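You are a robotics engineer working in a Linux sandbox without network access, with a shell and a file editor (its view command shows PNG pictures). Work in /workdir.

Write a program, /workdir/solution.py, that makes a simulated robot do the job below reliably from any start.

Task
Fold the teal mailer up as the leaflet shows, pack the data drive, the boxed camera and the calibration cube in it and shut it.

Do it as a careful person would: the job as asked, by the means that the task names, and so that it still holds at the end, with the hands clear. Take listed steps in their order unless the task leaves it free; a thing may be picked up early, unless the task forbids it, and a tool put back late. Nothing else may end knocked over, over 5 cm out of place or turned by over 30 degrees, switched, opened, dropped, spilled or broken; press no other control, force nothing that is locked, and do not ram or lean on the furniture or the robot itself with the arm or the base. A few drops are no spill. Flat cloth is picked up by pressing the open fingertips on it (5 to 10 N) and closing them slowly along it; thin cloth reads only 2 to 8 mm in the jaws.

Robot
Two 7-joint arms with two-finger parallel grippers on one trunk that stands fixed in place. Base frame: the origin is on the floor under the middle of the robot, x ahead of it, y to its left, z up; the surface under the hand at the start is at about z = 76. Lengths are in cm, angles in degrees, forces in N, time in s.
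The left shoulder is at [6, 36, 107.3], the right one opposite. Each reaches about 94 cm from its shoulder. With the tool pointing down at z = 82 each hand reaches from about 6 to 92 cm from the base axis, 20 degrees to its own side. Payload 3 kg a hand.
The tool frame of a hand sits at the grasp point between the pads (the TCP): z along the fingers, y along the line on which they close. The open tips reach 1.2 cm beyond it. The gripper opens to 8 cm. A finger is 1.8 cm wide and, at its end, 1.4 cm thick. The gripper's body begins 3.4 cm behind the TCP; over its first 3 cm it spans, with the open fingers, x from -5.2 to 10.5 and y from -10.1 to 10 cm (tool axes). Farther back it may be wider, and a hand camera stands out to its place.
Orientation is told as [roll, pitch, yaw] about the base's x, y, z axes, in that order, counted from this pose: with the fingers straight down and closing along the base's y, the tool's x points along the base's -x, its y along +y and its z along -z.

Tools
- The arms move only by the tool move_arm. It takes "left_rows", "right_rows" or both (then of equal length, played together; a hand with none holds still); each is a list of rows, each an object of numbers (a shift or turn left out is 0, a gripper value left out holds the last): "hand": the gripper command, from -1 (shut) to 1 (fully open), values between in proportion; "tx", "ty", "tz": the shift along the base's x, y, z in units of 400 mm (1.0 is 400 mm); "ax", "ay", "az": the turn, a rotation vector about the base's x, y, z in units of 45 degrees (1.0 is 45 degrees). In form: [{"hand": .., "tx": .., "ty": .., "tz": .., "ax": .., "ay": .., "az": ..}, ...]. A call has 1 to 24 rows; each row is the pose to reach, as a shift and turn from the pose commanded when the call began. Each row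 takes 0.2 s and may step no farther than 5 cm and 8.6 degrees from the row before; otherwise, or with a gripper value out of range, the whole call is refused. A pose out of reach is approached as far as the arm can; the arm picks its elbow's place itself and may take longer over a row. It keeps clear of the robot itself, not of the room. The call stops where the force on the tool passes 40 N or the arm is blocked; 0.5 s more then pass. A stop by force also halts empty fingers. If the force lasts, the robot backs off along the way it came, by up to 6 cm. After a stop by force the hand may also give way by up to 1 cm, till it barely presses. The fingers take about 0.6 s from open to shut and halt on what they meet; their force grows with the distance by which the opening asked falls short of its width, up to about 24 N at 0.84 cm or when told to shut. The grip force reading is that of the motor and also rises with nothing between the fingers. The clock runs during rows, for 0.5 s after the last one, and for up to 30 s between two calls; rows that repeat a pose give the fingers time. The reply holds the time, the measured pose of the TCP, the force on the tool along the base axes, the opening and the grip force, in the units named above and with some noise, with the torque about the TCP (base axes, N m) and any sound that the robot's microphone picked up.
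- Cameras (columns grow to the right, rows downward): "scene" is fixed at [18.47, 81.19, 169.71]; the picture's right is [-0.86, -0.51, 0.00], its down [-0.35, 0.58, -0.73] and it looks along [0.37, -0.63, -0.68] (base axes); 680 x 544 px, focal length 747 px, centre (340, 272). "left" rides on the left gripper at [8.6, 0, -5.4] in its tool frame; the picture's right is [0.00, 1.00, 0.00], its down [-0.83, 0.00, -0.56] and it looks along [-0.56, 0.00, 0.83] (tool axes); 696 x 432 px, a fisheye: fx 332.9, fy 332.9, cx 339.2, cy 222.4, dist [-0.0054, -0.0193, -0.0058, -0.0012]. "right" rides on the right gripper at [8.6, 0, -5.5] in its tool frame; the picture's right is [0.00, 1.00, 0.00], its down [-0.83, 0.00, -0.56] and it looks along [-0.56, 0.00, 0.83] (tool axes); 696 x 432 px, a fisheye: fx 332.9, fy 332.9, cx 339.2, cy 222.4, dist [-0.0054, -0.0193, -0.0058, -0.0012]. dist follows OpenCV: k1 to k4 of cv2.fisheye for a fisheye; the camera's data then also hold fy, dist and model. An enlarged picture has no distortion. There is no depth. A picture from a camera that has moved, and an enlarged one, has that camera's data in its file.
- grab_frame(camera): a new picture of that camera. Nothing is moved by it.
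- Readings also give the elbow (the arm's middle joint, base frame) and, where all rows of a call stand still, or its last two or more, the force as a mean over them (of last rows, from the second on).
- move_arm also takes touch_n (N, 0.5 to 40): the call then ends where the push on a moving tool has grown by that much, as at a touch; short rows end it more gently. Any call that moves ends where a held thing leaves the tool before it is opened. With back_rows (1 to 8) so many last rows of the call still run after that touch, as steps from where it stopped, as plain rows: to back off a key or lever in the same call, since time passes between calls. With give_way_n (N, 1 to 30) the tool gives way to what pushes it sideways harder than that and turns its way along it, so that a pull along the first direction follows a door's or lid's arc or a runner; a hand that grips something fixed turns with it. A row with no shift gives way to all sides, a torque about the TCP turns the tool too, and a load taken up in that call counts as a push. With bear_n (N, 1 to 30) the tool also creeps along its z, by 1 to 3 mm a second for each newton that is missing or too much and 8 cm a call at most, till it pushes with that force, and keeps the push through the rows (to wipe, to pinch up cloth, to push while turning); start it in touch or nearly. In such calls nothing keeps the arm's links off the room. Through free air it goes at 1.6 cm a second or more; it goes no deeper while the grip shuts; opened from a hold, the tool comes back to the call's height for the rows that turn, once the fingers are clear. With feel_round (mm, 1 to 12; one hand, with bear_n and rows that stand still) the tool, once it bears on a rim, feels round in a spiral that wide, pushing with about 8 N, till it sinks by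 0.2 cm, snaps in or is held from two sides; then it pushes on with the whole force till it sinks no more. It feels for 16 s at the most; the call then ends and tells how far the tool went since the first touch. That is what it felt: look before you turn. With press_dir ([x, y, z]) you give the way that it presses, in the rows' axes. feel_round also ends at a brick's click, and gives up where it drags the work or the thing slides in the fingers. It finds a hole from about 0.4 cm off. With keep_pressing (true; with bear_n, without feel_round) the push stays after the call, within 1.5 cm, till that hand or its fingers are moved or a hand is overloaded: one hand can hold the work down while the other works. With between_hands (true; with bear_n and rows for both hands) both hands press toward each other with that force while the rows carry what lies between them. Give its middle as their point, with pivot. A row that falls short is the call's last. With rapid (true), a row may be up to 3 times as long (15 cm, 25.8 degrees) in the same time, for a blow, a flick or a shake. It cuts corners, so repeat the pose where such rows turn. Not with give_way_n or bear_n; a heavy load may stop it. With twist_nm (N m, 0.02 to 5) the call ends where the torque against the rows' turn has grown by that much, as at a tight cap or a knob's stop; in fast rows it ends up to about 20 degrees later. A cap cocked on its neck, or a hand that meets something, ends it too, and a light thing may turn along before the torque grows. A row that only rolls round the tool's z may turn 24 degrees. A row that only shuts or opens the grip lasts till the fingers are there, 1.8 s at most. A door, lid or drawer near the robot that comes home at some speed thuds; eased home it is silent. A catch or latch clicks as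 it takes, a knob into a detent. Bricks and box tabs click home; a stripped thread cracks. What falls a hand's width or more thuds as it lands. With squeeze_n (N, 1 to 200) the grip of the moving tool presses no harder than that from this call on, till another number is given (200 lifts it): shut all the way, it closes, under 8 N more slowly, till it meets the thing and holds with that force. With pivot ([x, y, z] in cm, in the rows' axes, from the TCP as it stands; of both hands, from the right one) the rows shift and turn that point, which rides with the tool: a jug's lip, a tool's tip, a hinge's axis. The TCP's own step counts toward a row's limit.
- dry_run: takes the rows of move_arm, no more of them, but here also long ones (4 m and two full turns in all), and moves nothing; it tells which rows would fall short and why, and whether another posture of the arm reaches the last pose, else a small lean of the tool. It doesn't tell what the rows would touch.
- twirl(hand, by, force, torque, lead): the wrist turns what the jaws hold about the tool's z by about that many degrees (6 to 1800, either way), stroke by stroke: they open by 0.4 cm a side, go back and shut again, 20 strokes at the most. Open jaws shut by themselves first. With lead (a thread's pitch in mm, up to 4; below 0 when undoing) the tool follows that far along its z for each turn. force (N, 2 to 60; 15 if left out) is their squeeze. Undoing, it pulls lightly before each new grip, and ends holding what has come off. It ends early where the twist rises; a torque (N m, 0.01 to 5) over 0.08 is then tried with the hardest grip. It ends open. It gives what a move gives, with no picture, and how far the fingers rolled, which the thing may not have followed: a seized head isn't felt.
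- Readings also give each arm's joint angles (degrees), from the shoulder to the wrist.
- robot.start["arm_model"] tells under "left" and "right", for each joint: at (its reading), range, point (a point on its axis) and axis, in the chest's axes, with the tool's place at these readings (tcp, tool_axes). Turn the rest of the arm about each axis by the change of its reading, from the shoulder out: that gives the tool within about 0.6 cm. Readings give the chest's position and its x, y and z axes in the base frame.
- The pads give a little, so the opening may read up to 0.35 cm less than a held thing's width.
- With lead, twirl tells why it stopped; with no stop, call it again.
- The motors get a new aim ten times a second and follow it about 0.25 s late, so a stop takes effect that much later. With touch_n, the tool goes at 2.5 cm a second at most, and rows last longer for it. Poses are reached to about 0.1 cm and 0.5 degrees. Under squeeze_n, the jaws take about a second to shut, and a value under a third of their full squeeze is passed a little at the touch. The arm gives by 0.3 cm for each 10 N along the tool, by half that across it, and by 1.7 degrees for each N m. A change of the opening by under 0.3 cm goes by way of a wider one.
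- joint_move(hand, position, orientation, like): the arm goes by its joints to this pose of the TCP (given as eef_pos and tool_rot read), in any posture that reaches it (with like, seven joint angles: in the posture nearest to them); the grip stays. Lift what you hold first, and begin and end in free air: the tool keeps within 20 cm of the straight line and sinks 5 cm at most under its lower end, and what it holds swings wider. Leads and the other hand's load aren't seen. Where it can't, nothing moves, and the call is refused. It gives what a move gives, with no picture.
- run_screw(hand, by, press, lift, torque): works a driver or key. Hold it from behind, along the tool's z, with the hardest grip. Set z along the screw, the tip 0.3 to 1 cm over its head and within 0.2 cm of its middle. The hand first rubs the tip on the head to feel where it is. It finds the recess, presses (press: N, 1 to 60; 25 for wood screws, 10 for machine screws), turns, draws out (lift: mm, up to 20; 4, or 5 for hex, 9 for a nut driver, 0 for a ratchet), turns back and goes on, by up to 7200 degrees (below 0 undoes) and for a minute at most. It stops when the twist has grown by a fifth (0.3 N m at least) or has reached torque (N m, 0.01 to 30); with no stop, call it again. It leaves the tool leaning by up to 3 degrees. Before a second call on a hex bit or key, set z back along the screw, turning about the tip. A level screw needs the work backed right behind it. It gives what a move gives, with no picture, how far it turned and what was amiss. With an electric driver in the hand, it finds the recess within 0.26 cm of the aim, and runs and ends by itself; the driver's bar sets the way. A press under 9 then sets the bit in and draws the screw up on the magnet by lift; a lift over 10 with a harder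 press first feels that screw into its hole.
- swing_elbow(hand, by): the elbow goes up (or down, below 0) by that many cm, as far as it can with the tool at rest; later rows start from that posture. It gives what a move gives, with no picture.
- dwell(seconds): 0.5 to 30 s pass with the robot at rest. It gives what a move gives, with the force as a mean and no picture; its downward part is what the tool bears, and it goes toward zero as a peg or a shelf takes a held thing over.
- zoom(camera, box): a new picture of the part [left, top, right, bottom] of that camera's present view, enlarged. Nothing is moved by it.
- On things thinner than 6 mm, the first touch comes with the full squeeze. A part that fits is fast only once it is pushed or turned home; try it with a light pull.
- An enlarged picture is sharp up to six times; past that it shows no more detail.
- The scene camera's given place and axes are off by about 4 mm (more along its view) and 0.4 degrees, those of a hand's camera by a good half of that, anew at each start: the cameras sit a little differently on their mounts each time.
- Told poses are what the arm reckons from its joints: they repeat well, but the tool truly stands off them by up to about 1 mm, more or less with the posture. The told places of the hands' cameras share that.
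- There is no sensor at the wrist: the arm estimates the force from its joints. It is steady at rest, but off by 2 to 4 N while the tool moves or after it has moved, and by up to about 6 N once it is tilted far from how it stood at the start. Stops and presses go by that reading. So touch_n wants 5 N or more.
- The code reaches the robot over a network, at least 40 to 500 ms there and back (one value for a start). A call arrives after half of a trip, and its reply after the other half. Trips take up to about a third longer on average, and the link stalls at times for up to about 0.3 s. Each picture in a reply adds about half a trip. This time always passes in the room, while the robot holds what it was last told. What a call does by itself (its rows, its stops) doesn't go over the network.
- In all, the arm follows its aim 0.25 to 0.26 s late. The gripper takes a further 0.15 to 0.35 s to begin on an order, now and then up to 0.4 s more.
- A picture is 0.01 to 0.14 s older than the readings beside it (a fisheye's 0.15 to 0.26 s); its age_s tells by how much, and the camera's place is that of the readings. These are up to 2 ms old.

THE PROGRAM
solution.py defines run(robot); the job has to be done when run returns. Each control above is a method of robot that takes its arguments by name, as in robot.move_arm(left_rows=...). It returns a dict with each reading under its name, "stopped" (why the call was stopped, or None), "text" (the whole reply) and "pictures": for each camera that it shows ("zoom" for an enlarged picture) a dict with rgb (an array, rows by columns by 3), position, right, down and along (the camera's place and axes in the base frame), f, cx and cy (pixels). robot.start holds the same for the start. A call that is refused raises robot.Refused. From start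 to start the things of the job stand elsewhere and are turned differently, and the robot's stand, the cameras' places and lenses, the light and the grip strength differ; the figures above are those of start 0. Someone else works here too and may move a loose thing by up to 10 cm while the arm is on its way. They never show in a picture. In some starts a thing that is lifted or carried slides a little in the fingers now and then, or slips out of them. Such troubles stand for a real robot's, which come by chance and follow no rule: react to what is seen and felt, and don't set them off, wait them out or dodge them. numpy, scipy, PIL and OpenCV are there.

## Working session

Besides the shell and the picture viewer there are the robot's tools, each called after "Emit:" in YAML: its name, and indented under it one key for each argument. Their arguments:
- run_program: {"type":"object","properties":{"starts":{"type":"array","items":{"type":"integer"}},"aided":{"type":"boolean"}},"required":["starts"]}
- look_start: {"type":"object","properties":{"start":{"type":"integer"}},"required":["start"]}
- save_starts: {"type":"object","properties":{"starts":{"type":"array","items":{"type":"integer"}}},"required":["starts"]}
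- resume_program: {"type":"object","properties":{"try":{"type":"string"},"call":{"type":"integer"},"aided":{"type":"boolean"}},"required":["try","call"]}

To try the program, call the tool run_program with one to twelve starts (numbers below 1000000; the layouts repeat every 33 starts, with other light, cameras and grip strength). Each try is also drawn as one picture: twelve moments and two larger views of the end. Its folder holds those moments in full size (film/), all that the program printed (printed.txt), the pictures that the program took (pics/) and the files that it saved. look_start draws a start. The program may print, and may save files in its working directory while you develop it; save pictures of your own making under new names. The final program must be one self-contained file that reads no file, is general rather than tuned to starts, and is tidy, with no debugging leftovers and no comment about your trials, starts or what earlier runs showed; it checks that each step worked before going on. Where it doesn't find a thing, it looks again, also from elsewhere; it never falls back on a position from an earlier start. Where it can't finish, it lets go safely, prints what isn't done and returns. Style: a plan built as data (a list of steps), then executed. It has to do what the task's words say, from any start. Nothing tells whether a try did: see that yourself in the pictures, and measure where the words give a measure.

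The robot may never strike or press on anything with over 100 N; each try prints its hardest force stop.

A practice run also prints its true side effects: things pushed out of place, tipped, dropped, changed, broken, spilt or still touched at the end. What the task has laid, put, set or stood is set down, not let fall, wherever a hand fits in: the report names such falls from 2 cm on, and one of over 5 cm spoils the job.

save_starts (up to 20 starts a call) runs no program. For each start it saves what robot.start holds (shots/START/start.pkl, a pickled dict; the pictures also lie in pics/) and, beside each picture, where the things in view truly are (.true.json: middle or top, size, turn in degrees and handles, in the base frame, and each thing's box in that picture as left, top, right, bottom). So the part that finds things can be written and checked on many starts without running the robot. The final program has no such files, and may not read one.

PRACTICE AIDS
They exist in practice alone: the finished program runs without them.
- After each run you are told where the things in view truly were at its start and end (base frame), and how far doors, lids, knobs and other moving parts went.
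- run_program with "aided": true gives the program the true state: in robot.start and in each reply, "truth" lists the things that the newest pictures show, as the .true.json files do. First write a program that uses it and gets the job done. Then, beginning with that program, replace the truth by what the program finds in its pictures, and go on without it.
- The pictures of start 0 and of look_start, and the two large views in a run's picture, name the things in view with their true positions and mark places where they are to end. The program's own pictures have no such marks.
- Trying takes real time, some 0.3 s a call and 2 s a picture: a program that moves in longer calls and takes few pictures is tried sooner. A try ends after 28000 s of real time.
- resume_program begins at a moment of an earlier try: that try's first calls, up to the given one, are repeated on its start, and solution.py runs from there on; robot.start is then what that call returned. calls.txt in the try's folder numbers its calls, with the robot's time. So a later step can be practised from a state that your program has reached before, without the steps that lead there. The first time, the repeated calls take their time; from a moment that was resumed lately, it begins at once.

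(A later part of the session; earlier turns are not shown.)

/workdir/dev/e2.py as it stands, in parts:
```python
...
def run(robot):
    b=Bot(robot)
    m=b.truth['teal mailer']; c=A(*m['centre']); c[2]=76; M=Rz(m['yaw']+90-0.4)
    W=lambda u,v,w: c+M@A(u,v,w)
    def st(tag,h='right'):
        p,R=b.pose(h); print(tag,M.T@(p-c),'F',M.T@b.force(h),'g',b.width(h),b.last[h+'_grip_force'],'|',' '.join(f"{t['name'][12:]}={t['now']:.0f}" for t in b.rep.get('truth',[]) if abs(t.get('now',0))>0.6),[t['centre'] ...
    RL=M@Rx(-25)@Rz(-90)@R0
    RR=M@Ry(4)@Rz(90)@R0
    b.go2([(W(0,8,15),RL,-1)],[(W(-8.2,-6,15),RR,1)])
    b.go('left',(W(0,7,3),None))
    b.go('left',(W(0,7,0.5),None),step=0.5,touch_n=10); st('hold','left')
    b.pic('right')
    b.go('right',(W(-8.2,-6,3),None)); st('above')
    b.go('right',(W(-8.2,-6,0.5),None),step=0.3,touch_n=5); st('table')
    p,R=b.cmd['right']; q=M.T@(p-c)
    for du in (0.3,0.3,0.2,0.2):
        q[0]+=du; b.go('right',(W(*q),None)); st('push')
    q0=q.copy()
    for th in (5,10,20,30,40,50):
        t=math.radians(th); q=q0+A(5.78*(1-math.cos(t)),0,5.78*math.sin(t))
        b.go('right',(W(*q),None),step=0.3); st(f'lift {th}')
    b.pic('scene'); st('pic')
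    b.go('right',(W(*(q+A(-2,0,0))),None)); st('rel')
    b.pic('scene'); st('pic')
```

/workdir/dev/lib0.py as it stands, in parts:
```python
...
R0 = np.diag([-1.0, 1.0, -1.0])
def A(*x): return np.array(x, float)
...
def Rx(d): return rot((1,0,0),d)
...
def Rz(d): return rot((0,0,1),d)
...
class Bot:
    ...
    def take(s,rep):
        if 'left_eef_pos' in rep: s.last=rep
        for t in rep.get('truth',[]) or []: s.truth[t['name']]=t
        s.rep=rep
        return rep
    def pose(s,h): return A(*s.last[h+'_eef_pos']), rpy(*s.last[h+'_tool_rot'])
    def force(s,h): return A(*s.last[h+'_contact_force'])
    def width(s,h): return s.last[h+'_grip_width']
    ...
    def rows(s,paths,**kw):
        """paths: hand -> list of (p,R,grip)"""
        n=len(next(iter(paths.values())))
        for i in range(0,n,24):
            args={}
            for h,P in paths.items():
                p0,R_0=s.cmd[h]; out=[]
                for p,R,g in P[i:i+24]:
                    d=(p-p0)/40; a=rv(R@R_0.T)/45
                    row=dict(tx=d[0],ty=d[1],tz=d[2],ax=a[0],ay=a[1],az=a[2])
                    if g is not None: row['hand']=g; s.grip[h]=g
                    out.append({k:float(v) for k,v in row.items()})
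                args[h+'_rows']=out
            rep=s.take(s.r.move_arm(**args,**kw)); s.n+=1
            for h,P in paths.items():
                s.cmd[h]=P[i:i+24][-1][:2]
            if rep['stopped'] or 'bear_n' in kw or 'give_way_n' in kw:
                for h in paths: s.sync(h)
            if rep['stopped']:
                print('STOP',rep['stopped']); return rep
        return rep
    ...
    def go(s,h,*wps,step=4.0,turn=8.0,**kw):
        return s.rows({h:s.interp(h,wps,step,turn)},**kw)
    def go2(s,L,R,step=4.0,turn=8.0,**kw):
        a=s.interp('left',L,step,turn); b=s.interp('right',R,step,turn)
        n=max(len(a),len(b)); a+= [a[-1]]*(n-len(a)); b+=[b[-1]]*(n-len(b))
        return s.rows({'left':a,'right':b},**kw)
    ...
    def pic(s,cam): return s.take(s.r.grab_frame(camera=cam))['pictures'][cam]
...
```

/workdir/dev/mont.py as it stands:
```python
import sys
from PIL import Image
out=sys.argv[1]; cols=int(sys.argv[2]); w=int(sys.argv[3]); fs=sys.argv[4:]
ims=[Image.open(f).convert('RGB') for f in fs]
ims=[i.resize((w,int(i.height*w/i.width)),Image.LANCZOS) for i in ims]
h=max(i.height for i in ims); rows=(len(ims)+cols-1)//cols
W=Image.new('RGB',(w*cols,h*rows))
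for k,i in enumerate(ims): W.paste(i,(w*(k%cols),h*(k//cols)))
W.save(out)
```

Emit:
run_program:
  starts: [0]
  aided: true

```text
start 0: the program ran to its end; ended at 26 s after 19 calls; force stops 0; side effects: mailer is still touched; picture: runs/004_start0/film.png
truly, at the start (base frame, cm): teal mailer middle [54.8, 1.2, 76.1], turned -105.0 degrees; data drive middle [54.7, -36.3, 77.3], turned -25.0 degrees; teal mailer inside top [55.1, 1.1, 76.3], turned -105.0 degrees; boxed camera middle [57.4, -29.3, 77.7], turned -18.0 degrees; calibration cube middle [52.2, -42.8, 77.8], turned -9.0 degrees; teal mailer left outer wall middle [58.0, 13.0, 76.1], turned to -0.0 degrees (shut 90.0, open 0.0); teal mailer left back ear middle [65.9, 10.0, 76.1], turned to 0.0 degrees (shut 90.0, open 0.0); teal mailer left wall top middle [58.9, 16.1, 76.1], turned to 0.0 degrees (shut 90.0, open 0.0); teal mailer left inner wall middle [59.7, 19.2, 76.1], turned to 0.0 degrees (shut 90.0, open 0.0); teal mailer left front ear middle [49.7, 14.5, 76.1], turned to -0.0 degrees (shut 90.0, open 0.0); teal mailer back wall middle [63.0, -1.1, 76.1], turned to -0.0 degrees (shut 90.0, open 0.0); teal mailer left lid wing middle [73.9, 6.6, 76.1], turned to 0.0 degrees (shut 90.0, open 0.0); teal mailer front wall middle [46.5, 3.5, 76.1], turned to 0.0 degrees (shut 90.0, open 0.0); teal mailer lid middle [71.1, -3.3, 76.1], turned to -0.0 degrees (shut 90.0, open 0.0); post tray middle [54.7, -36.3, 76.6], turned -21.0 degrees; teal mailer right back ear middle [59.8, -12.1, 76.1], turned to 0.0 degrees (shut 90.0, open 0.0)
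truly, at the end (base frame, cm): teal mailer middle [55.0, 1.2, 76.1], turned -106.0 degrees; data drive middle [54.7, -36.3, 77.3], turned -25.0 degrees; teal mailer inside top [55.4, 1.1, 76.3], turned -106.0 degrees; boxed camera middle [57.4, -29.3, 77.7], turned -18.0 degrees; teal mailer left outer wall middle [58.3, 13.0, 76.2], turned to 0.0 degrees (shut 90.0, open 0.0); teal mailer right front ear middle [43.8, -7.6, 76.2], turned to 0.0 degrees (shut 90.0, open 0.0); teal mailer front wall middle [46.8, 3.5, 76.2], turned to 0.0 degrees (shut 90.0, open 0.0); teal mailer left wall top middle [59.2, 16.1, 76.2], turned to -0.0 degrees (shut 90.0, open 0.0); teal mailer left front ear middle [50.0, 14.5, 76.2], turned to 0.0 degrees (shut 90.0, open 0.0); teal mailer left back ear middle [66.2, 10.0, 76.2], turned to 0.0 degrees (shut 90.0, open 0.0); teal mailer back wall middle [63.3, -1.1, 76.1], turned to 0.0 degrees (shut 90.0, open 0.0); teal mailer right outer wall middle [51.7, -10.6, 76.2], turned to 0.0 degrees (shut 90.0, open 0.0); teal mailer left inner wall middle [60.0, 19.2, 76.2], turned to -0.0 degrees (shut 90.0, open 0.0); teal mailer right wall top middle [50.9, -13.7, 76.2], turned to -0.0 degrees (shut 90.0, open 0.0); teal mailer right inner wall middle [50.0, -16.8, 76.2], turned to -0.0 degrees (shut 90.0, open 0.0); teal mailer left lid wing middle [74.2, 6.6, 76.1], turned to 0.0 degrees (shut 90.0, open 0.0)
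truly, parts that move: teal mailer left outer wall turns from 90 (shut) to 0 (open) degrees: -0 at the start, -0 to -0 on the way, 0 at the end; teal mailer left back ear turns from 90 (shut) to 0 (open) degrees: 0 at the start, 0 to 0 on the way, 0 at the end; teal mailer left wall top turns from 90 (shut) to 0 (open) degrees: 0 at the start, 0 to 0 on the way, -0 at the end; teal mailer left inner wall turns from 90 (shut) to 0 (open) degrees: 0 at the start, 0 to 0 on the way, -0 at the end; teal mailer left front ear turns from 90 (shut) to 0 (open) degrees: -0 at the start, -0 to -0 on the way, 0 at the end; teal mailer back wall turns from 90 (shut) to 0 (open) degrees: -0 at the start, -0 to -0 on the way, 0 at the end; teal mailer left lid wing turns from 90 (shut) to 0 (open) degrees: 0 at the start, 0 to 0 on the way, 0 at the end; teal mailer front wall turns from 90 (shut) to 0 (open) degrees: 0 at the start, 0 to 0 on the way, 0 at the end
STOP stopped in row 4 (left hand): the force on the tool changed by as much as was asked; the commanded pose now lies on the row's line, as far along as the tool got
hold [-0.04  6.98  1.78] F [ 2.23 -0.94  0.5 ] g 0.0 18.7 |  [[54.8, 1.2, 76.1]]
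above [-8.28 -6.06  3.  ] F [-0.65 -0.28  1.9 ] g 8.01 0.0 |  [[54.8, 1.2, 76.2]]
STOP stopped in row 7 (right hand): the force on the tool changed by as much as was asked; the commanded pose now lies on the row's line, as far along as the tool got
table [-8.2  -6.08  1.86] F [-1.6  -0.96  2.5 ] g 7.98 0.1 |  [[54.8, 1.2, 76.1]]
push [-7.92 -6.06  1.89] F [-1.24 -0.03  1.  ] g 8.01 0.1 |  [[54.8, 1.2, 76.1]]
push [-7.61 -6.03  1.85] F [-2.03  0.58  1.5 ] g 7.98 0.0 |  [[54.9, 1.2, 76.1]]
push [-7.38 -6.08  1.87] F [-1.96  0.71  1.6 ] g 7.98 0.1 |  [[55.0, 1.2, 76.1]]
push [-7.27 -6.05  1.9 ] F [-1.12  1.04  0.9 ] g 8.01 0.0 |  [[55.0, 1.2, 76.1]]
lift 5 [-7.21 -5.98  2.37] F [-0.42  0.4  -0.7 ] g 8.01 0.2 |  [[55.0, 1.2, 76.1]]
lift 10 [-7.15 -5.98  2.82] F [ 0.66 -0.13  0.6 ] g 8.01 0.0 |  [[55.0, 1.2, 76.1]]
lift 20 [-6.85 -6.05  3.75] F [ 0.37 -0.21 -0.6 ] g 8.01 0.1 |  [[55.0, 1.2, 76.1]]
lift 30 [-6.47 -6.    4.75] F [-1.32 -0.47 -0.5 ] g 8.01 0.0 |  [[55.0, 1.2, 76.1]]
lift 40 [-5.9  -6.04  5.53] F [-1.35 -0.37 -0.4 ] g 8.01 0.1 |  [[55.0, 1.2, 76.1]]
lift 50 [-5.17 -6.04  6.27] F [-0.76  1.24 -0.7 ] g 8.01 0.0 |  [[55.0, 1.2, 76.1]]
pic [-5.17 -6.04  6.27] F [-0.76  1.24 -0.7 ] g 8.01 0.0 |  [[55.0, 1.2, 76.1]]
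rel [-7.1  -6.05  6.24] F [ 0.1   0.03 -0.1 ] g 8.01 0.1 |  [[55.0, 1.2, 76.1]]
pic [-7.1  -6.05  6.24] F [ 0.1   0.03 -0.1 ] g 8.01 0.1 |  [[55.0, 1.2, 76.1]]
```

```bash
cd /workdir/dev; sed -i 's/M@Ry(4)@Rz(90)/M@Ry(-4)@Rz(90)/; s/step=0.5,touch_n=10); st(.hold.,.left.)/step=0.5,touch_n=10); b.go("left",(None,None),(None,None),(None,None),bear_n=12,keep_pressing=True); print(b.last["text"][:300]); st("hold","left")/' e2.py; cat lib0.py e2.py > ../solution.py
```

```text
(no output)
```

Emit:
run_program:
  starts: [0]
  aided: true

```text
start 0: the program ran to its end; ended at 27 s after 20 calls; force stops 0; side effects: mailer is still touched; picture: runs/005_start0/film.png
truly, at the start (base frame, cm): teal mailer middle [54.8, 1.2, 76.1], turned -105.0 degrees; data drive middle [54.7, -36.3, 77.3], turned -25.0 degrees; teal mailer inside top [55.1, 1.1, 76.3], turned -105.0 degrees; boxed camera middle [57.4, -29.3, 77.7], turned -18.0 degrees; calibration cube middle [52.2, -42.8, 77.8], turned -9.0 degrees; teal mailer left outer wall middle [58.0, 13.0, 76.1], turned to -0.0 degrees (shut 90.0, open 0.0); teal mailer left back ear middle [65.9, 10.0, 76.1], turned to 0.0 degrees (shut 90.0, open 0.0); teal mailer left wall top middle [58.9, 16.1, 76.1], turned to 0.0 degrees (shut 90.0, open 0.0); teal mailer left inner wall middle [59.7, 19.2, 76.1], turned to 0.0 degrees (shut 90.0, open 0.0); teal mailer left front ear middle [49.7, 14.5, 76.1], turned to -0.0 degrees (shut 90.0, open 0.0); teal mailer back wall middle [63.0, -1.1, 76.1], turned to -0.0 degrees (shut 90.0, open 0.0); teal mailer left lid wing middle [73.9, 6.6, 76.1], turned to 0.0 degrees (shut 90.0, open 0.0); teal mailer front wall middle [46.5, 3.5, 76.1], turned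 to 0.0 degrees (shut 90.0, open 0.0); teal mailer lid middle [71.1, -3.3, 76.1], turned to -0.0 degrees (shut 90.0, open 0.0); post tray middle [54.7, -36.3, 76.6], turned -21.0 degrees; teal mailer right back ear middle [59.8, -12.1, 76.1], turned to 0.0 degrees (shut 90.0, open 0.0)
truly, at the end (base frame, cm): teal mailer middle [55.0, 1.0, 76.1], turned -105.0 degrees; data drive middle [54.7, -36.3, 77.3], turned -25.0 degrees; teal mailer inside top [55.4, 0.9, 76.3], turned -105.0 degrees; boxed camera middle [57.4, -29.3, 77.7], turned -18.0 degrees; teal mailer left outer wall middle [58.1, 12.9, 76.1], turned to 0.0 degrees (shut 90.0, open 0.0); teal mailer right front ear middle [43.9, -7.9, 76.2], turned to 0.0 degrees (shut 90.0, open 0.0); teal mailer front wall middle [46.7, 3.2, 76.2], turned to 0.3 degrees (shut 90.0, open 0.0); teal mailer left wall top middle [58.9, 16.0, 76.2], turned to -0.0 degrees (shut 90.0, open 0.0); teal mailer left back ear middle [66.0, 10.0, 76.2], turned to 0.0 degrees (shut 90.0, open 0.0); teal mailer left front ear middle [49.7, 14.3, 76.2], turned to 0.0 degrees (shut 90.0, open 0.0); teal mailer back wall middle [63.3, -1.1, 76.1], turned to 0.0 degrees (shut 90.0, open 0.0); teal mailer right outer wall middle [51.9, -10.8, 76.2], turned to 0.0 degrees (shut 90.0, open 0.0); teal mailer left inner wall middle [59.7, 19.1, 76.2], turned to -0.0 degrees (shut 90.0, open 0.0); teal mailer right wall top middle [51.0, -13.9, 76.2], turned to -0.0 degrees (shut 90.0, open 0.0); teal mailer right inner wall middle [50.2, -17.0, 76.2], turned to -0.0 degrees (shut 90.0, open 0.0); teal mailer left lid wing middle [74.1, 6.7, 76.2], turned to 0.0 degrees (shut 90.0, open 0.0)
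truly, parts that move: teal mailer left outer wall turns from 90 (shut) to 0 (open) degrees: -0 at the start, -0 to -0 on the way, 0 at the end; teal mailer left back ear turns from 90 (shut) to 0 (open) degrees: 0 at the start, 0 to 0 on the way, 0 at the end; teal mailer left wall top turns from 90 (shut) to 0 (open) degrees: 0 at the start, 0 to 0 on the way, -0 at the end; teal mailer left inner wall turns from 90 (shut) to 0 (open) degrees: 0 at the start, 0 to 0 on the way, -0 at the end; teal mailer left front ear turns from 90 (shut) to 0 (open) degrees: -0 at the start, -0 to -0 on the way, 0 at the end; teal mailer back wall turns from 90 (shut) to 0 (open) degrees: -0 at the start, -0 to -0 on the way, 0 at the end; teal mailer left lid wing turns from 90 (shut) to 0 (open) degrees: 0 at the start, 0 to 0 on the way, 0 at the end; teal mailer front wall turns from 90 (shut) to 0 (open) degrees: 0 at the start, 0 to 0.3 on the way, 0.3 at the end
STOP stopped in row 5 (left hand): the force on the tool changed by as much as was asked; the commanded pose now lies on the row's line, as far along as the tool got
time: 8.3
left_eef_pos: [56.73, 7.83, 77.73]
left_tool_rot: [0.4, -24.8, -105.4]
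left_contact_force: [2.0, 1.3, 10.5]
left_mean force: [1.21, 1.91, 10.58]
left_still pressing with: 12
left_wrist_torque: [0.16, 0.21, -0.01]
left_grip_width: 0.0
left_grip_force: 18.8
left_joint angles: [0.3, 37.4, 25.
hold [0.1  6.9  1.73] F [ 1.58  1.78 10.5 ] g 0.0 18.8 |  [[54.8, 1.1, 76.1]]
above [-8.21 -6.06  3.03] F [-0.73  0.01  1.  ] g 8.01 0.1 |  [[54.8, 1.1, 76.1]]
STOP stopped in row 7 (right hand): the force on the tool changed by as much as was asked; the commanded pose now lies on the row's line, as far along as the tool got
table [-8.24 -6.01  1.57] F [-1.21 -0.13  0.3 ] g 8.01 0.0 |  [[54.8, 1.1, 76.1]]
push [-7.94 -6.03  1.6 ] F [-0.95  0.05 -0.1 ] g 8.01 0.0 |  [[54.8, 1.1, 76.1]]
push [-7.61 -6.01  1.58] F [-1.93 -0.53  0.3 ] g 8.01 0.1 |  [[54.8, 1.1, 76.1]]
push [-7.5  -6.03  1.58] F [-3.22 -0.37 -0.5 ] g 8.01 0.0 |  [[54.8, 1.1, 76.1]]
push [-7.26 -6.01  1.59] F [-3.94 -0.77  0.1 ] g 8.01 0.0 |  [[54.9, 1.1, 76.1]]
lift 5 [-7.18 -5.98  2.07] F [ 0.4   0.42 -0.7 ] g 8.01 0.0 |  [[55.0, 1.0, 76.1]]
lift 10 [-7.12 -6.03  2.54] F [ 0.1   0.03 -1.5 ] g 8.01 0.1 |  [[55.0, 1.0, 76.1]]
lift 20 [-6.81 -6.05  3.54] F [-1.13 -0.42  0.4 ] g 8.01 0.0 |  [[55.0, 1.0, 76.1]]
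lift 30 [-6.45 -6.02  4.49] F [-1.38 -1.   -1.2 ] g 8.01 0.0 |  [[55.0, 1.0, 76.1]]
lift 40 [-5.91 -6.02  5.23] F [-1.01  0.66 -1.4 ] g 8.01 0.1 |  [[55.0, 1.0, 76.1]]
lift 50 [-5.18 -5.99  5.93] F [-1.43 -0.08 -0.9 ] g 8.01 0.0 |  [[55.0, 1.0, 76.1]]
pic [-5.18 -5.99  5.93] F [-1.43 -0.08 -0.9 ] g 8.01 0.0 |  [[55.0, 1.0, 76.1]]
rel [-7.11 -6.01  5.99] F [ 0.31 -0.74 -0.8 ] g 8.01 0.0 |  [[55.0, 1.0, 76.1]]
pic [-7.11 -6.01  5.99] F [ 0.31 -0.74 -0.8 ] g 8.01 0.0 |  [[55.0, 1.0, 76.1]]
```

```bash
cd /workdir/dev; cat > xl.py <<'E'
SH={'left':'L','right':'R','front':'F','back':'B','outer':'o','inner':'i','wall':'w','top':'t','ear':'e','lid':'l','wing':'g'}
class X(Bot):
    def frame(s):
        m=s.truth['teal mailer']; s.c=A(*m['centre']); s.c[2]=76; 
        ax=[t for t in s.truth.values() if t['name']=='teal mailer inside']
        s.M=Rz(m['yaw']+90)
    def W(s,*q): return s.c+s.M@A(*q)
    def st(s,tag,h='right'):
        p,R=s.pose(h); T=s.rep.get('truth',[])
        ang=' '.join(''.join(SH.get(w,w) for w in t['name'][12:].split())+f"={t['now']:.0f}" for t in sorted(T,key=lambda t:t['name']) if abs(t.get('now',0))>0.6)
        m=[t for t in T if t['name']=='teal mailer']
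        ms=f"{(s.M.T@(A(*m[0]['centre'])-s.c)).round(1)} y{m[0]['yaw']:.0f} t{m[0]['tilt']}" if m else ''
        print(tag,s.M.T@(p-s.c),'F',(s.M.T@s.force(h)).round(1),'g',s.width(h),'|',ang,ms)
    def q(s,h): return s.M.T@(s.cmd[h][0]-s.c)
    def hold(s,h,n):
        s.go(h,(None,None),(None,None),(None,None),bear_n=n,keep_pressing=True)
E
sed -i "s/print('STOP',rep\['stopped'\]); return rep/(None if 'as was asked' in rep['stopped'] else print('STOP',rep['stopped'][:200])); return rep/" lib0.py
cat > e3.py <<'E'
def run(robot):
    b=X(robot); b.frame(); b.M=b.M@Rz(-0.4); W=b.W; M=b.M; st=b.st
    RL=M@Rx(-10)@Rz(-90)@R0
    RR=M@Rz(90)@R0
    b.go2([(W(0,0,15),RL,0.9)],[(W(0,-23,15),RR,-1)])
    b.go('left',(W(0,0,3),None))
    b.go('left',(W(0,0,0.5),None),step=0.5,touch_n=10); b.hold('left',20); st('hold','left')
    b.pic('scene'); b.pic('right')
    for name,R,v0,g in (('side',RR,-22.7,-1),('outer',M@R0,-23.2,-1),('pad',M@Rx(3.5)@R0,-17.9,1)):
        b.go('right',(W(0,v0-1,8),R,g))
        b.go('right',(W(0,v0,2.5),None))
        b.go('right',(W(0,v0,0.5),None),step=0.3,touch_n=5); st(name+' table')
        q=b.q('right')
        for k in range(8):
            q[1]+=0.15; b.go('right',(W(*q),None))
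            if (M.T@b.force('right'))[1]<-7: break
        st('push')
        q0=q.copy()
        for th in (1,2,4,8,15):
            t=math.radians(th); q=q0+A(0,12*(1-math.cos(t))*1.2,12*math.sin(t))
            b.go('right',(W(*q),None),step=0.2); st(f'lift {th}')
        b.go('right',(W(*(q+A(0,-2,0))),None)); st('rel')
    b.pic('scene'); st('pic')
E
cat lib0.py xl.py e3.py > ../solution.py
```

```text
(no output)
```

Emit:
run_program:
  starts: [0]
  aided: true

```text
start 0: the program ran to its end; ended at 68 s after 50 calls; force stops 0; side effects: mailer is still touched; picture: runs/006_start0/film.png
truly, at the start (base frame, cm): teal mailer middle [54.8, 1.2, 76.1], turned -105.0 degrees; data drive middle [54.7, -36.3, 77.3], turned -25.0 degrees; teal mailer inside top [55.1, 1.1, 76.3], turned -105.0 degrees; boxed camera middle [57.4, -29.3, 77.7], turned -18.0 degrees; calibration cube middle [52.2, -42.8, 77.8], turned -9.0 degrees; teal mailer left outer wall middle [58.0, 13.0, 76.1], turned to -0.0 degrees (shut 90.0, open 0.0); teal mailer left back ear middle [65.9, 10.0, 76.1], turned to 0.0 degrees (shut 90.0, open 0.0); teal mailer left wall top middle [58.9, 16.1, 76.1], turned to 0.0 degrees (shut 90.0, open 0.0); teal mailer left inner wall middle [59.7, 19.2, 76.1], turned to 0.0 degrees (shut 90.0, open 0.0); teal mailer left front ear middle [49.7, 14.5, 76.1], turned to -0.0 degrees (shut 90.0, open 0.0); teal mailer back wall middle [63.0, -1.1, 76.1], turned to -0.0 degrees (shut 90.0, open 0.0); teal mailer left lid wing middle [73.9, 6.6, 76.1], turned to 0.0 degrees (shut 90.0, open 0.0); teal mailer front wall middle [46.5, 3.5, 76.1], turned to 0.0 degrees (shut 90.0, open 0.0); teal mailer lid middle [71.1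, -3.3, 76.1], turned to -0.0 degrees (shut 90.0, open 0.0); post tray middle [54.7, -36.3, 76.6], turned -21.0 degrees; teal mailer right back ear middle [59.8, -12.1, 76.1], turned to 0.0 degrees (shut 90.0, open 0.0)
truly, at the end (base frame, cm): teal mailer middle [54.9, 1.1, 76.1], turned -105.0 degrees; data drive middle [54.7, -36.3, 77.3], turned -25.0 degrees; teal mailer inside top [55.3, 1.0, 76.3], turned -105.0 degrees; boxed camera middle [57.4, -29.3, 77.7], turned -18.0 degrees; calibration cube middle [52.2, -42.8, 77.8], turned -9.0 degrees; teal mailer right inner wall middle [49.9, -16.9, 76.2], turned to -0.2 degrees (shut 90.0, open 0.0); teal mailer right wall top middle [50.8, -13.8, 76.2], turned to -0.3 degrees (shut 90.0, open 0.0); teal mailer right outer wall middle [51.6, -10.7, 76.2], turned to 0.4 degrees (shut 90.0, open 0.0); teal mailer back wall middle [63.2, -1.2, 76.1], turned to 0.0 degrees (shut 90.0, open 0.0); teal mailer front wall middle [46.7, 3.4, 76.2], turned to 0.0 degrees (shut 90.0, open 0.0); teal mailer right front ear middle [43.7, -7.7, 76.2], turned to 0.0 degrees (shut 90.0, open 0.0); teal mailer right back ear middle [60.0, -12.2, 76.2], turned to 0.0 degrees (shut 90.0, open 0.0); teal mailer left outer wall middle [58.2, 12.9, 76.1], turned to 0.0 degrees (shut 90.0, open 0.0); teal mailer left back ear middle [66.1, 9.9, 76.2], turned to 0.0 degrees (shut 90.0, open 0.0); teal mailer left front ear middle [49.9, 14.4, 76.2], turned to 0.0 degrees (shut 90.0, open 0.0); teal mailer left wall top middle [59.0, 16.0, 76.2], turned to -0.0 degrees (shut 90.0, open 0.0)
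truly, parts that move: teal mailer left outer wall turns from 90 (shut) to 0 (open) degrees: -0 at the start, -0 to -0 on the way, 0 at the end; teal mailer left back ear turns from 90 (shut) to 0 (open) degrees: 0 at the start, 0 to 0 on the way, 0 at the end; teal mailer left wall top turns from 90 (shut) to 0 (open) degrees: 0 at the start, 0 to 0 on the way, -0 at the end; teal mailer left inner wall turns from 90 (shut) to 0 (open) degrees: 0 at the start, 0 to 0 on the way, 0 at the end; teal mailer left front ear turns from 90 (shut) to 0 (open) degrees: -0 at the start, -0 to -0 on the way, 0 at the end; teal mailer back wall turns from 90 (shut) to 0 (open) degrees: -0 at the start, -0 to -0 on the way, 0 at the end; teal mailer left lid wing turns from 90 (shut) to 0 (open) degrees: 0 at the start, 0 to 0 on the way, 0 at the end; teal mailer front wall turns from 90 (shut) to 0 (open) degrees: 0 at the start, 0 to 0 on the way, 0 at the end
hold [ 0.11 -0.07  1.6 ] F [-2.3  3.7 18.5] g 7.59 |  [0.  0.  0.1] y-105 t0
side table [ -0.14 -22.69   1.22] F [ 0.2 -0.1  0.8] g 0.0 |  [0.  0.  0.1] y-105 t0
push [ -0.04 -22.32   1.23] F [ 0.1 -9.5  1.9] g 0.0 |  [ 0.  -0.1  0.1] y-105 t0
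lift 1 [ -0.06 -22.35   1.28] F [ 0.  -9.2 -0.7] g 0.0 |  [ 0.  -0.1  0.1] y-105 t0
lift 2 [ -0.08 -22.33   1.53] F [-0.1 -8.4 -0.3] g 0.0 | Row=1 [ 0.  -0.1  0.1] y-105 t0
lift 4 [ -0.06 -22.31   1.98] F [  1.4 -10.   -0.1] g 0.0 | Row=3 Rwt=1 [ 0.  -0.1  0.1] y-105 t0
lift 8 [ -0.07 -22.18   2.81] F [ 0.8 -8.6 -1. ] g 0.0 | Riw=7 Row=1 Rwt=7 [0.  0.  0.1] y-105 t0
lift 15 [ -0.08 -21.74   4.3 ] F [ 1.  -6.7 -0.2] g 0.0 | Riw=12 Row=3 Rwt=12 [0.  0.  0.1] y-105 t0
rel [ -0.12 -23.47   4.37] F [ 0.7  0.9 -0.4] g 0.0 |  [0.  0.  0.1] y-105 t0
outer table [  0.04 -23.26   1.23] F [-0.3 -0.2  0.7] g 0.0 |  [ 0.1 -0.1  0.1] y-105 t0
push [  0.07 -22.76   1.24] F [-1.9 -8.6  2.8] g 0.0 |  [ 0.1 -0.1  0.1] y-105 t0
lift 1 [  0.09 -22.75   1.37] F [-0.8 -7.7  0. ] g 0.0 | Row=1 [ 0.1 -0.1  0.1] y-105 t0
lift 2 [  0.09 -22.75   1.52] F [-1.  -7.7  0. ] g 0.0 | Row=1 [ 0.1 -0.1  0.1] y-105 t0
lift 4 [  0.1  -22.69   1.96] F [-1.8 -7.3 -0.3] g 0.0 | Riw=2 Row=1 Rwt=2 [ 0.1 -0.1  0.1] y-105 t0
lift 8 [  0.12 -22.57   2.83] F [-0.9 -9.1  0.6] g 0.0 | Riw=6 Row=2 Rwt=6 [ 0.1 -0.1  0.1] y-105 t0
lift 15 [  0.1  -22.13   4.31] F [ 0.2 -5.5  0. ] g 0.0 | Riw=12 Row=3 Rwt=12 [ 0.1 -0.1  0.1] y-105 t0
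rel [  0.06 -23.86   4.38] F [-0.8  1.2  0.1] g 0.0 |  [ 0.1 -0.1  0.1] y-105 t0
pad table [  0.06 -17.9    1.58] F [-0.2 -0.1  0.7] g 8.01 |  [ 0.1 -0.1  0.1] y-105 t0
push [  0.1  -17.52   1.52] F [-1.2 -9.1  1.2] g 8.01 |  [ 0.1 -0.1  0.1] y-105 t0
lift 1 [  0.09 -17.53   1.66] F [-1.  -8.8 -0.5] g 8.01 |  [ 0.1 -0.1  0.1] y-105 t0
lift 2 [  0.09 -17.5    1.84] F [-0.4 -9.4 -1.5] g 8.01 | Row=2 [ 0.1 -0.1  0.1] y-105 t0
lift 4 [  0.08 -17.48   2.28] F [-0.1 -9.  -1.5] g 8.01 | Riw=1 Row=2 Rwt=2 [ 0.1 -0.1  0.1] y-105 t0
lift 8 [  0.1  -17.32   3.2 ] F [ 1.3 -7.2 -0.4] g 8.01 | Riw=7 Row=1 Rwt=7 [ 0.1 -0.1  0.1] y-105 t0
lift 15 [  0.09 -16.93   4.63] F [ 1.1 -5.6  0.7] g 8.01 | Riw=11 Row=5 Rwt=11 [ 0.1 -0.1  0.1] y-105 t0
rel [  0.08 -18.67   4.69] F [0.9 0.9 0.5] g 8.01 |  [ 0.1 -0.1  0.1] y-105 t0
pic [  0.08 -18.67   4.69] F [0.9 0.9 0.5] g 8.01 |  [ 0.1 -0.1  0.1] y-105 t0
```

```bash
cd /workdir/dev; cat > e4.py <<'E'
def run(robot):
    b=X(robot); b.frame(); b.M=b.M@Rz(-0.4); W=b.W; M=b.M; st=b.st
    RL=M@Rx(-20)@Rz(-90)@R0
    RR=M@Rz(90)@R0
    U=-8.4
    b.go2([(W(U,6,15),RL,-0.3)],[(W(U,-16,15),RR,-1)])
    b.go('left',(W(U,6,3),None))
    b.go('left',(W(U,6,0.5),None),step=0.5,touch_n=10); b.hold('left',20); st('hold','left')
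    b.go('right',(W(U,-15.6,2.5),None))
    b.go('right',(W(U,-15.6,0.5),None),step=0.3,touch_n=5); st(' table')
    q=b.q('right')
    for k in range(8):
        q[1]+=0.15; b.go('right',(W(*q),None))
        if (M.T@b.force('right'))[1]<-6: break
    st('push')
    q0=q.copy(); L=5.2
    def arc(th):
        t=math.radians(th); return q0+A(0,L*(1-math.cos(t))-0.15*math.sin(t),L*math.sin(t)*0.97)
    b.go('right',*[(W(*arc(th)),None) for th in range(3,31,3)]); st('30')
    b.go('right',*[(W(*arc(th)),None) for th in range(33,56,3)]); st('55')
    def over(th,r=4.0):
        t=math.radians(th); return A(U,-9-r*math.cos(t)-0.15*math.sin(t)-0.9,0.15+r*math.sin(t)-0.15*math.cos(t)+1.2)
    b.go('right',(W(*over(90)),None),step=0.3); st('90')
    b.go('right',(W(*(over(90)+A(0,-1,0))),None),step=0.3); st('back1')
    b.go('right',(W(*(over(90)+A(0,-2,0))),None),step=0.3); st('back2')
    b.go('right',(W(*(over(90)+A(0,-4.5,0))),None),step=0.3); st('back4')
    b.take(robot.dwell(seconds=10)); st('10s')
    b.pic('scene')
    for top in (105,120,140,160,175):
        b.go('right',*[(W(*over(th)),None) for th in range(90,top+1,5)],step=0.5); st(f'to {top}')
        b.go('right',*[(W(*over(th)),None) for th in range(top,89,-5)],(W(*(over(90)+A(0,-3,0))),None),step=0.5); st('rel')
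    b.take(robot.dwell(seconds=20)); st('20s')
    b.pic('scene'); st('pic')
E
cat lib0.py xl.py e4.py > ../solution.py
```

```text
(no output)
```

Emit:
run_program:
  starts: [0]
  aided: true

```text
start 0: the program ran to its end; ended at 107 s after 34 calls; force stops 1, the hardest at 40 N; side effects: mailer front is still touched; picture: runs/007_start0/film.png
truly, at the start (base frame, cm): teal mailer middle [54.8, 1.2, 76.1], turned -105.0 degrees; data drive middle [54.7, -36.3, 77.3], turned -25.0 degrees; teal mailer inside top [55.1, 1.1, 76.3], turned -105.0 degrees; boxed camera middle [57.4, -29.3, 77.7], turned -18.0 degrees; calibration cube middle [52.2, -42.8, 77.8], turned -9.0 degrees; teal mailer left outer wall middle [58.0, 13.0, 76.1], turned to -0.0 degrees (shut 90.0, open 0.0); teal mailer left back ear middle [65.9, 10.0, 76.1], turned to 0.0 degrees (shut 90.0, open 0.0); teal mailer left wall top middle [58.9, 16.1, 76.1], turned to 0.0 degrees (shut 90.0, open 0.0); teal mailer left inner wall middle [59.7, 19.2, 76.1], turned to 0.0 degrees (shut 90.0, open 0.0); teal mailer left front ear middle [49.7, 14.5, 76.1], turned to -0.0 degrees (shut 90.0, open 0.0); teal mailer back wall middle [63.0, -1.1, 76.1], turned to -0.0 degrees (shut 90.0, open 0.0); teal mailer left lid wing middle [73.9, 6.6, 76.1], turned to 0.0 degrees (shut 90.0, open 0.0); teal mailer front wall middle [46.5, 3.5, 76.1], turned to 0.0 degrees (shut 90.0, open 0.0); teal mailer lid middle [71.1, -3.3, 76.1], turned to -0.0 degrees (shut 90.0, open 0.0); post tray middle [54.7, -36.3, 76.6], turned -21.0 degrees; teal mailer right back ear middle [59.8, -12.1, 76.1], turned to 0.0 degrees (shut 90.0, open 0.0)
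truly, at the end (base frame, cm): teal mailer middle [55.1, 1.7, 76.1], turned -106.0 degrees; data drive middle [54.7, -36.3, 77.3], turned -25.0 degrees; teal mailer inside top [55.5, 1.6, 76.3], turned -106.0 degrees; boxed camera middle [57.4, -29.3, 77.7], turned -18.0 degrees; teal mailer front wall middle [47.0, 4.1, 76.1], turned to -0.0 degrees (shut 90.0, open 0.0); teal mailer right front ear middle [43.8, -6.9, 76.2], turned to 1.2 degrees (shut 90.0, open 0.0); teal mailer left front ear middle [50.3, 15.1, 76.2], turned to 0.0 degrees (shut 90.0, open 0.0); teal mailer right outer wall middle [51.7, -10.0, 76.2], turned to 0.0 degrees (shut 90.0, open 0.0); teal mailer right wall top middle [50.7, -13.1, 76.2], turned to -0.0 degrees (shut 90.0, open 0.0); teal mailer right inner wall middle [49.8, -16.2, 76.2], turned to -0.0 degrees (shut 90.0, open 0.0); teal mailer left outer wall middle [58.6, 13.5, 76.1], turned to 0.0 degrees (shut 90.0, open 0.0); teal mailer left wall top middle [59.5, 16.6, 76.1], turned to -0.0 degrees (shut 90.0, open 0.0); teal mailer left inner wall middle [60.4, 19.6, 76.1], turned to 0.0 degrees (shut 90.0, open 0.0); teal mailer right back ear middle [60.0, -11.7, 76.2], turned to -0.0 degrees (shut 90.0, open 0.0); teal mailer back wall middle [63.4, -0.7, 76.1], turned to -0.0 degrees (shut 90.0, open 0.0); teal mailer left back ear middle [66.5, 10.3, 76.2], turned to 0.0 degrees (shut 90.0, open 0.0)
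truly, parts that move: teal mailer left outer wall turns from 90 (shut) to 0 (open) degrees: -0 at the start, -0 to -0 on the way, 0 at the end; teal mailer left back ear turns from 90 (shut) to 0 (open) degrees: 0 at the start, 0 to 0 on the way, 0 at the end; teal mailer left wall top turns from 90 (shut) to 0 (open) degrees: 0 at the start, 0 to 0 on the way, -0 at the end; teal mailer left inner wall turns from 90 (shut) to 0 (open) degrees: 0 at the start, 0 to 0 on the way, 0 at the end; teal mailer left front ear turns from 90 (shut) to 0 (open) degrees: -0 at the start, -0 to -0 on the way, 0 at the end; teal mailer back wall turns from 90 (shut) to 0 (open) degrees: -0 at the start, -0 to -0 on the way, -0 at the end; teal mailer left lid wing turns from 90 (shut) to 0 (open) degrees: 0 at the start, 0 to 0 on the way, 0 at the end; teal mailer front wall turns from 90 (shut) to 0 (open) degrees: 0 at the start, 0 to 0 on the way, -0 at the end
hold [-8.3   5.94  1.71] F [-2.4  4.3 19.1] g 2.85 |  [0.  0.  0.2] y-105 t0
 table [ -8.52 -15.58   1.24] F [-0.3 -0.7  1.3] g 0.0 |  [0.  0.  0.2] y-105 t0
STOP stopped in row 1 (right hand): the force on the tool passed its limit at 40 N (the readings are from after the stop); the commanded pose is now the measured one
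push [ -8.51 -14.4    1.23] F [-0.3 -1.4 -0.2] g 0.0 |  [0.2 0.6 0.2] y-106 t0
30 [ -8.45 -13.8    3.76] F [-0.8 -0.9 -0.2] g 0.0 | RFe=1 [0.2 0.6 0.2] y-106 t0
55 [ -8.52 -12.42   5.24] F [ 0.2 -0.5 -2.5] g 0.0 | RFe=1 [0.2 0.6 0.2] y-106 t0
90 [ -8.39 -10.11   5.33] F [-0.7 -1.6 -0.8] g 0.0 | RFe=1 [0.2 0.6 0.2] y-106 t0
back1 [ -8.39 -11.09   5.32] F [-0.2  1.  -0.2] g 0.0 | RFe=1 [0.2 0.6 0.2] y-106 t0
back2 [ -8.37 -12.05   5.34] F [ 0.1  1.4 -0.3] g 0.0 | RFe=1 [0.2 0.6 0.1] y-106 t0
back4 [ -8.42 -14.6    5.35] F [ 0.2  0.6 -1.5] g 0.0 | RFe=1 [0.2 0.6 0.1] y-106 t0
10s [ -8.4  -14.58   5.31] F [-0.3  0.6 -1.1] g 0.0 | RFe=1 [0.2 0.6 0.1] y-106 t0
to 105 [-8.4  -9.05  5.19] F [-0.1 -0.3  0.2] g 0.0 | RFe=1 [0.2 0.6 0.1] y-106 t0
rel [ -8.37 -13.07   5.34] F [-0.5  0.5 -0.1] g 0.0 | RFe=1 [0.2 0.6 0.1] y-106 t0
to 120 [-8.39 -8.07  4.81] F [ 0.2 -0.4  0.2] g 0.0 | RFe=1 [0.2 0.6 0.1] y-106 t0
rel [ -8.43 -13.08   5.33] F [-0.5  1.2 -0.3] g 0.0 | RFe=1 [0.2 0.6 0.1] y-106 t0
to 140 [-8.37 -6.94  3.96] F [ 0.5 -1.2  0.3] g 0.0 | RFe=1 [0.2 0.6 0.2] y-106 t0
rel [ -8.39 -13.08   5.34] F [-0.1  1.9  0.4] g 0.0 | RFe=1 [0.2 0.6 0.1] y-106 t0
to 160 [-8.44 -6.27  2.81] F [ 0.1 -1.   0.3] g 0.0 | RFe=1 [0.2 0.6 0.1] y-106 t0
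rel [ -8.37 -13.1    5.33] F [-0.4 -0.  -0.3] g 0.0 | RFe=1 [0.2 0.6 0.2] y-106 t0
to 175 [-8.4  -6.01  1.84] F [-0.1 -0.7  1.4] g 0.0 | RFe=1 [0.2 0.6 0.1] y-106 t0
rel [ -8.39 -13.09   5.33] F [-1.4  1.5  0.6] g 0.0 | RFe=1 [0.2 0.6 0.1] y-106 t0
20s [ -8.39 -13.08   5.32] F [-1.1  1.4  0.7] g 0.0 | RFe=1 [0.2 0.6 0.1] y-106 t0
pic [ -8.39 -13.08   5.32] F [-1.1  1.4  0.7] g 0.0 | RFe=1 [0.2 0.6 0.1] y-106 t0
```

```bash
cd /workdir/dev; cat ../runs/007_start0/calls.txt | head -20; python3 mont.py /tmp/m.png 2 680 ../runs/007_start0/film/0[12]_*.png
```

```text
1 3.5 s move_arm
2 4.9 s move_arm
3 6.5 s move_arm
4 8.0 s move_arm
5 9.5 s move_arm
6 11.5 s move_arm
7 12.5 s move_arm
8 13.8 s move_arm
9 14.8 s move_arm
10 15.8 s move_arm
11 16.7 s move_arm
12 17.7 s move_arm
13 18.8 s move_arm
14 19.7 s move_arm
15 22.5 s move_arm
16 24.9 s move_arm
17 27.2 s move_arm
18 28.8 s move_arm
19 30.4 s move_arm
20 32.9 s move_arm
```

View /tmp/m.png

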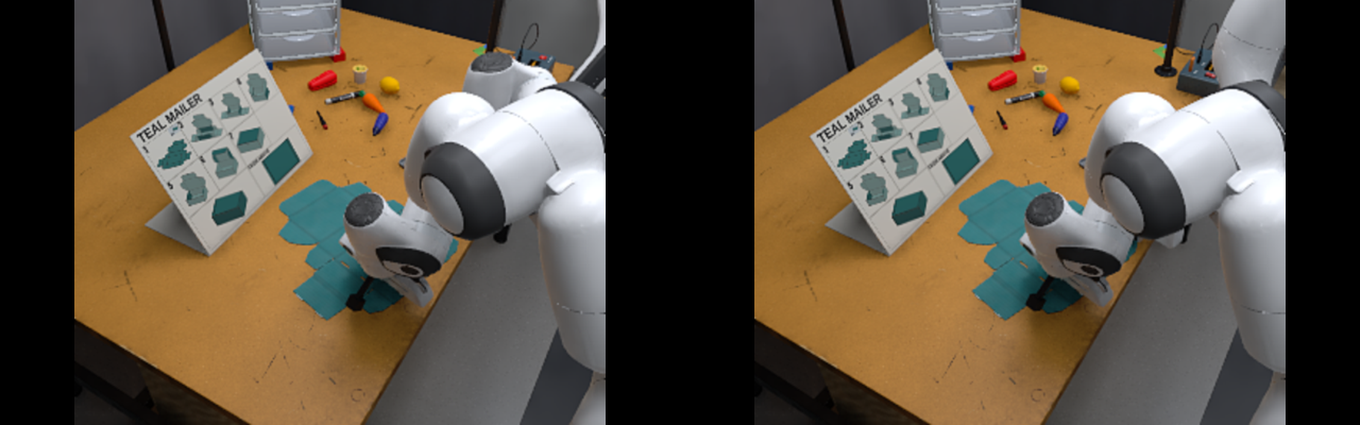

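```bash
cd /workdir/dev; python3 - <<'E'
s=open('e4.py').read()
i=s.index("    b.go2("); j=s.index("    q=b.q('right')")
s=s[:i]+s[j:]
s=s.replace("b.frame(); b.M=b.M@Rz(-0.4)","b.c=A(54.8,1.2,76); b.M=Rz(-15.4)")
s=s.replace("    q=b.q('right')\n","    q=b.q('right'); q[2]+=0.05\n").replace("q[1]+=0.15; b.go('right',(W(*q),None))","q[1]+=0.1; b.go('right',(W(*q),None)); st('p')").replace("range(8)","range(10)")
s=s.replace("    st('push')\n","    else: return\n")
open('e4b.py','w').write(s)
E
cat lib0.py xl.py e4b.py > ../solution.py
```

```text
(no output)
```

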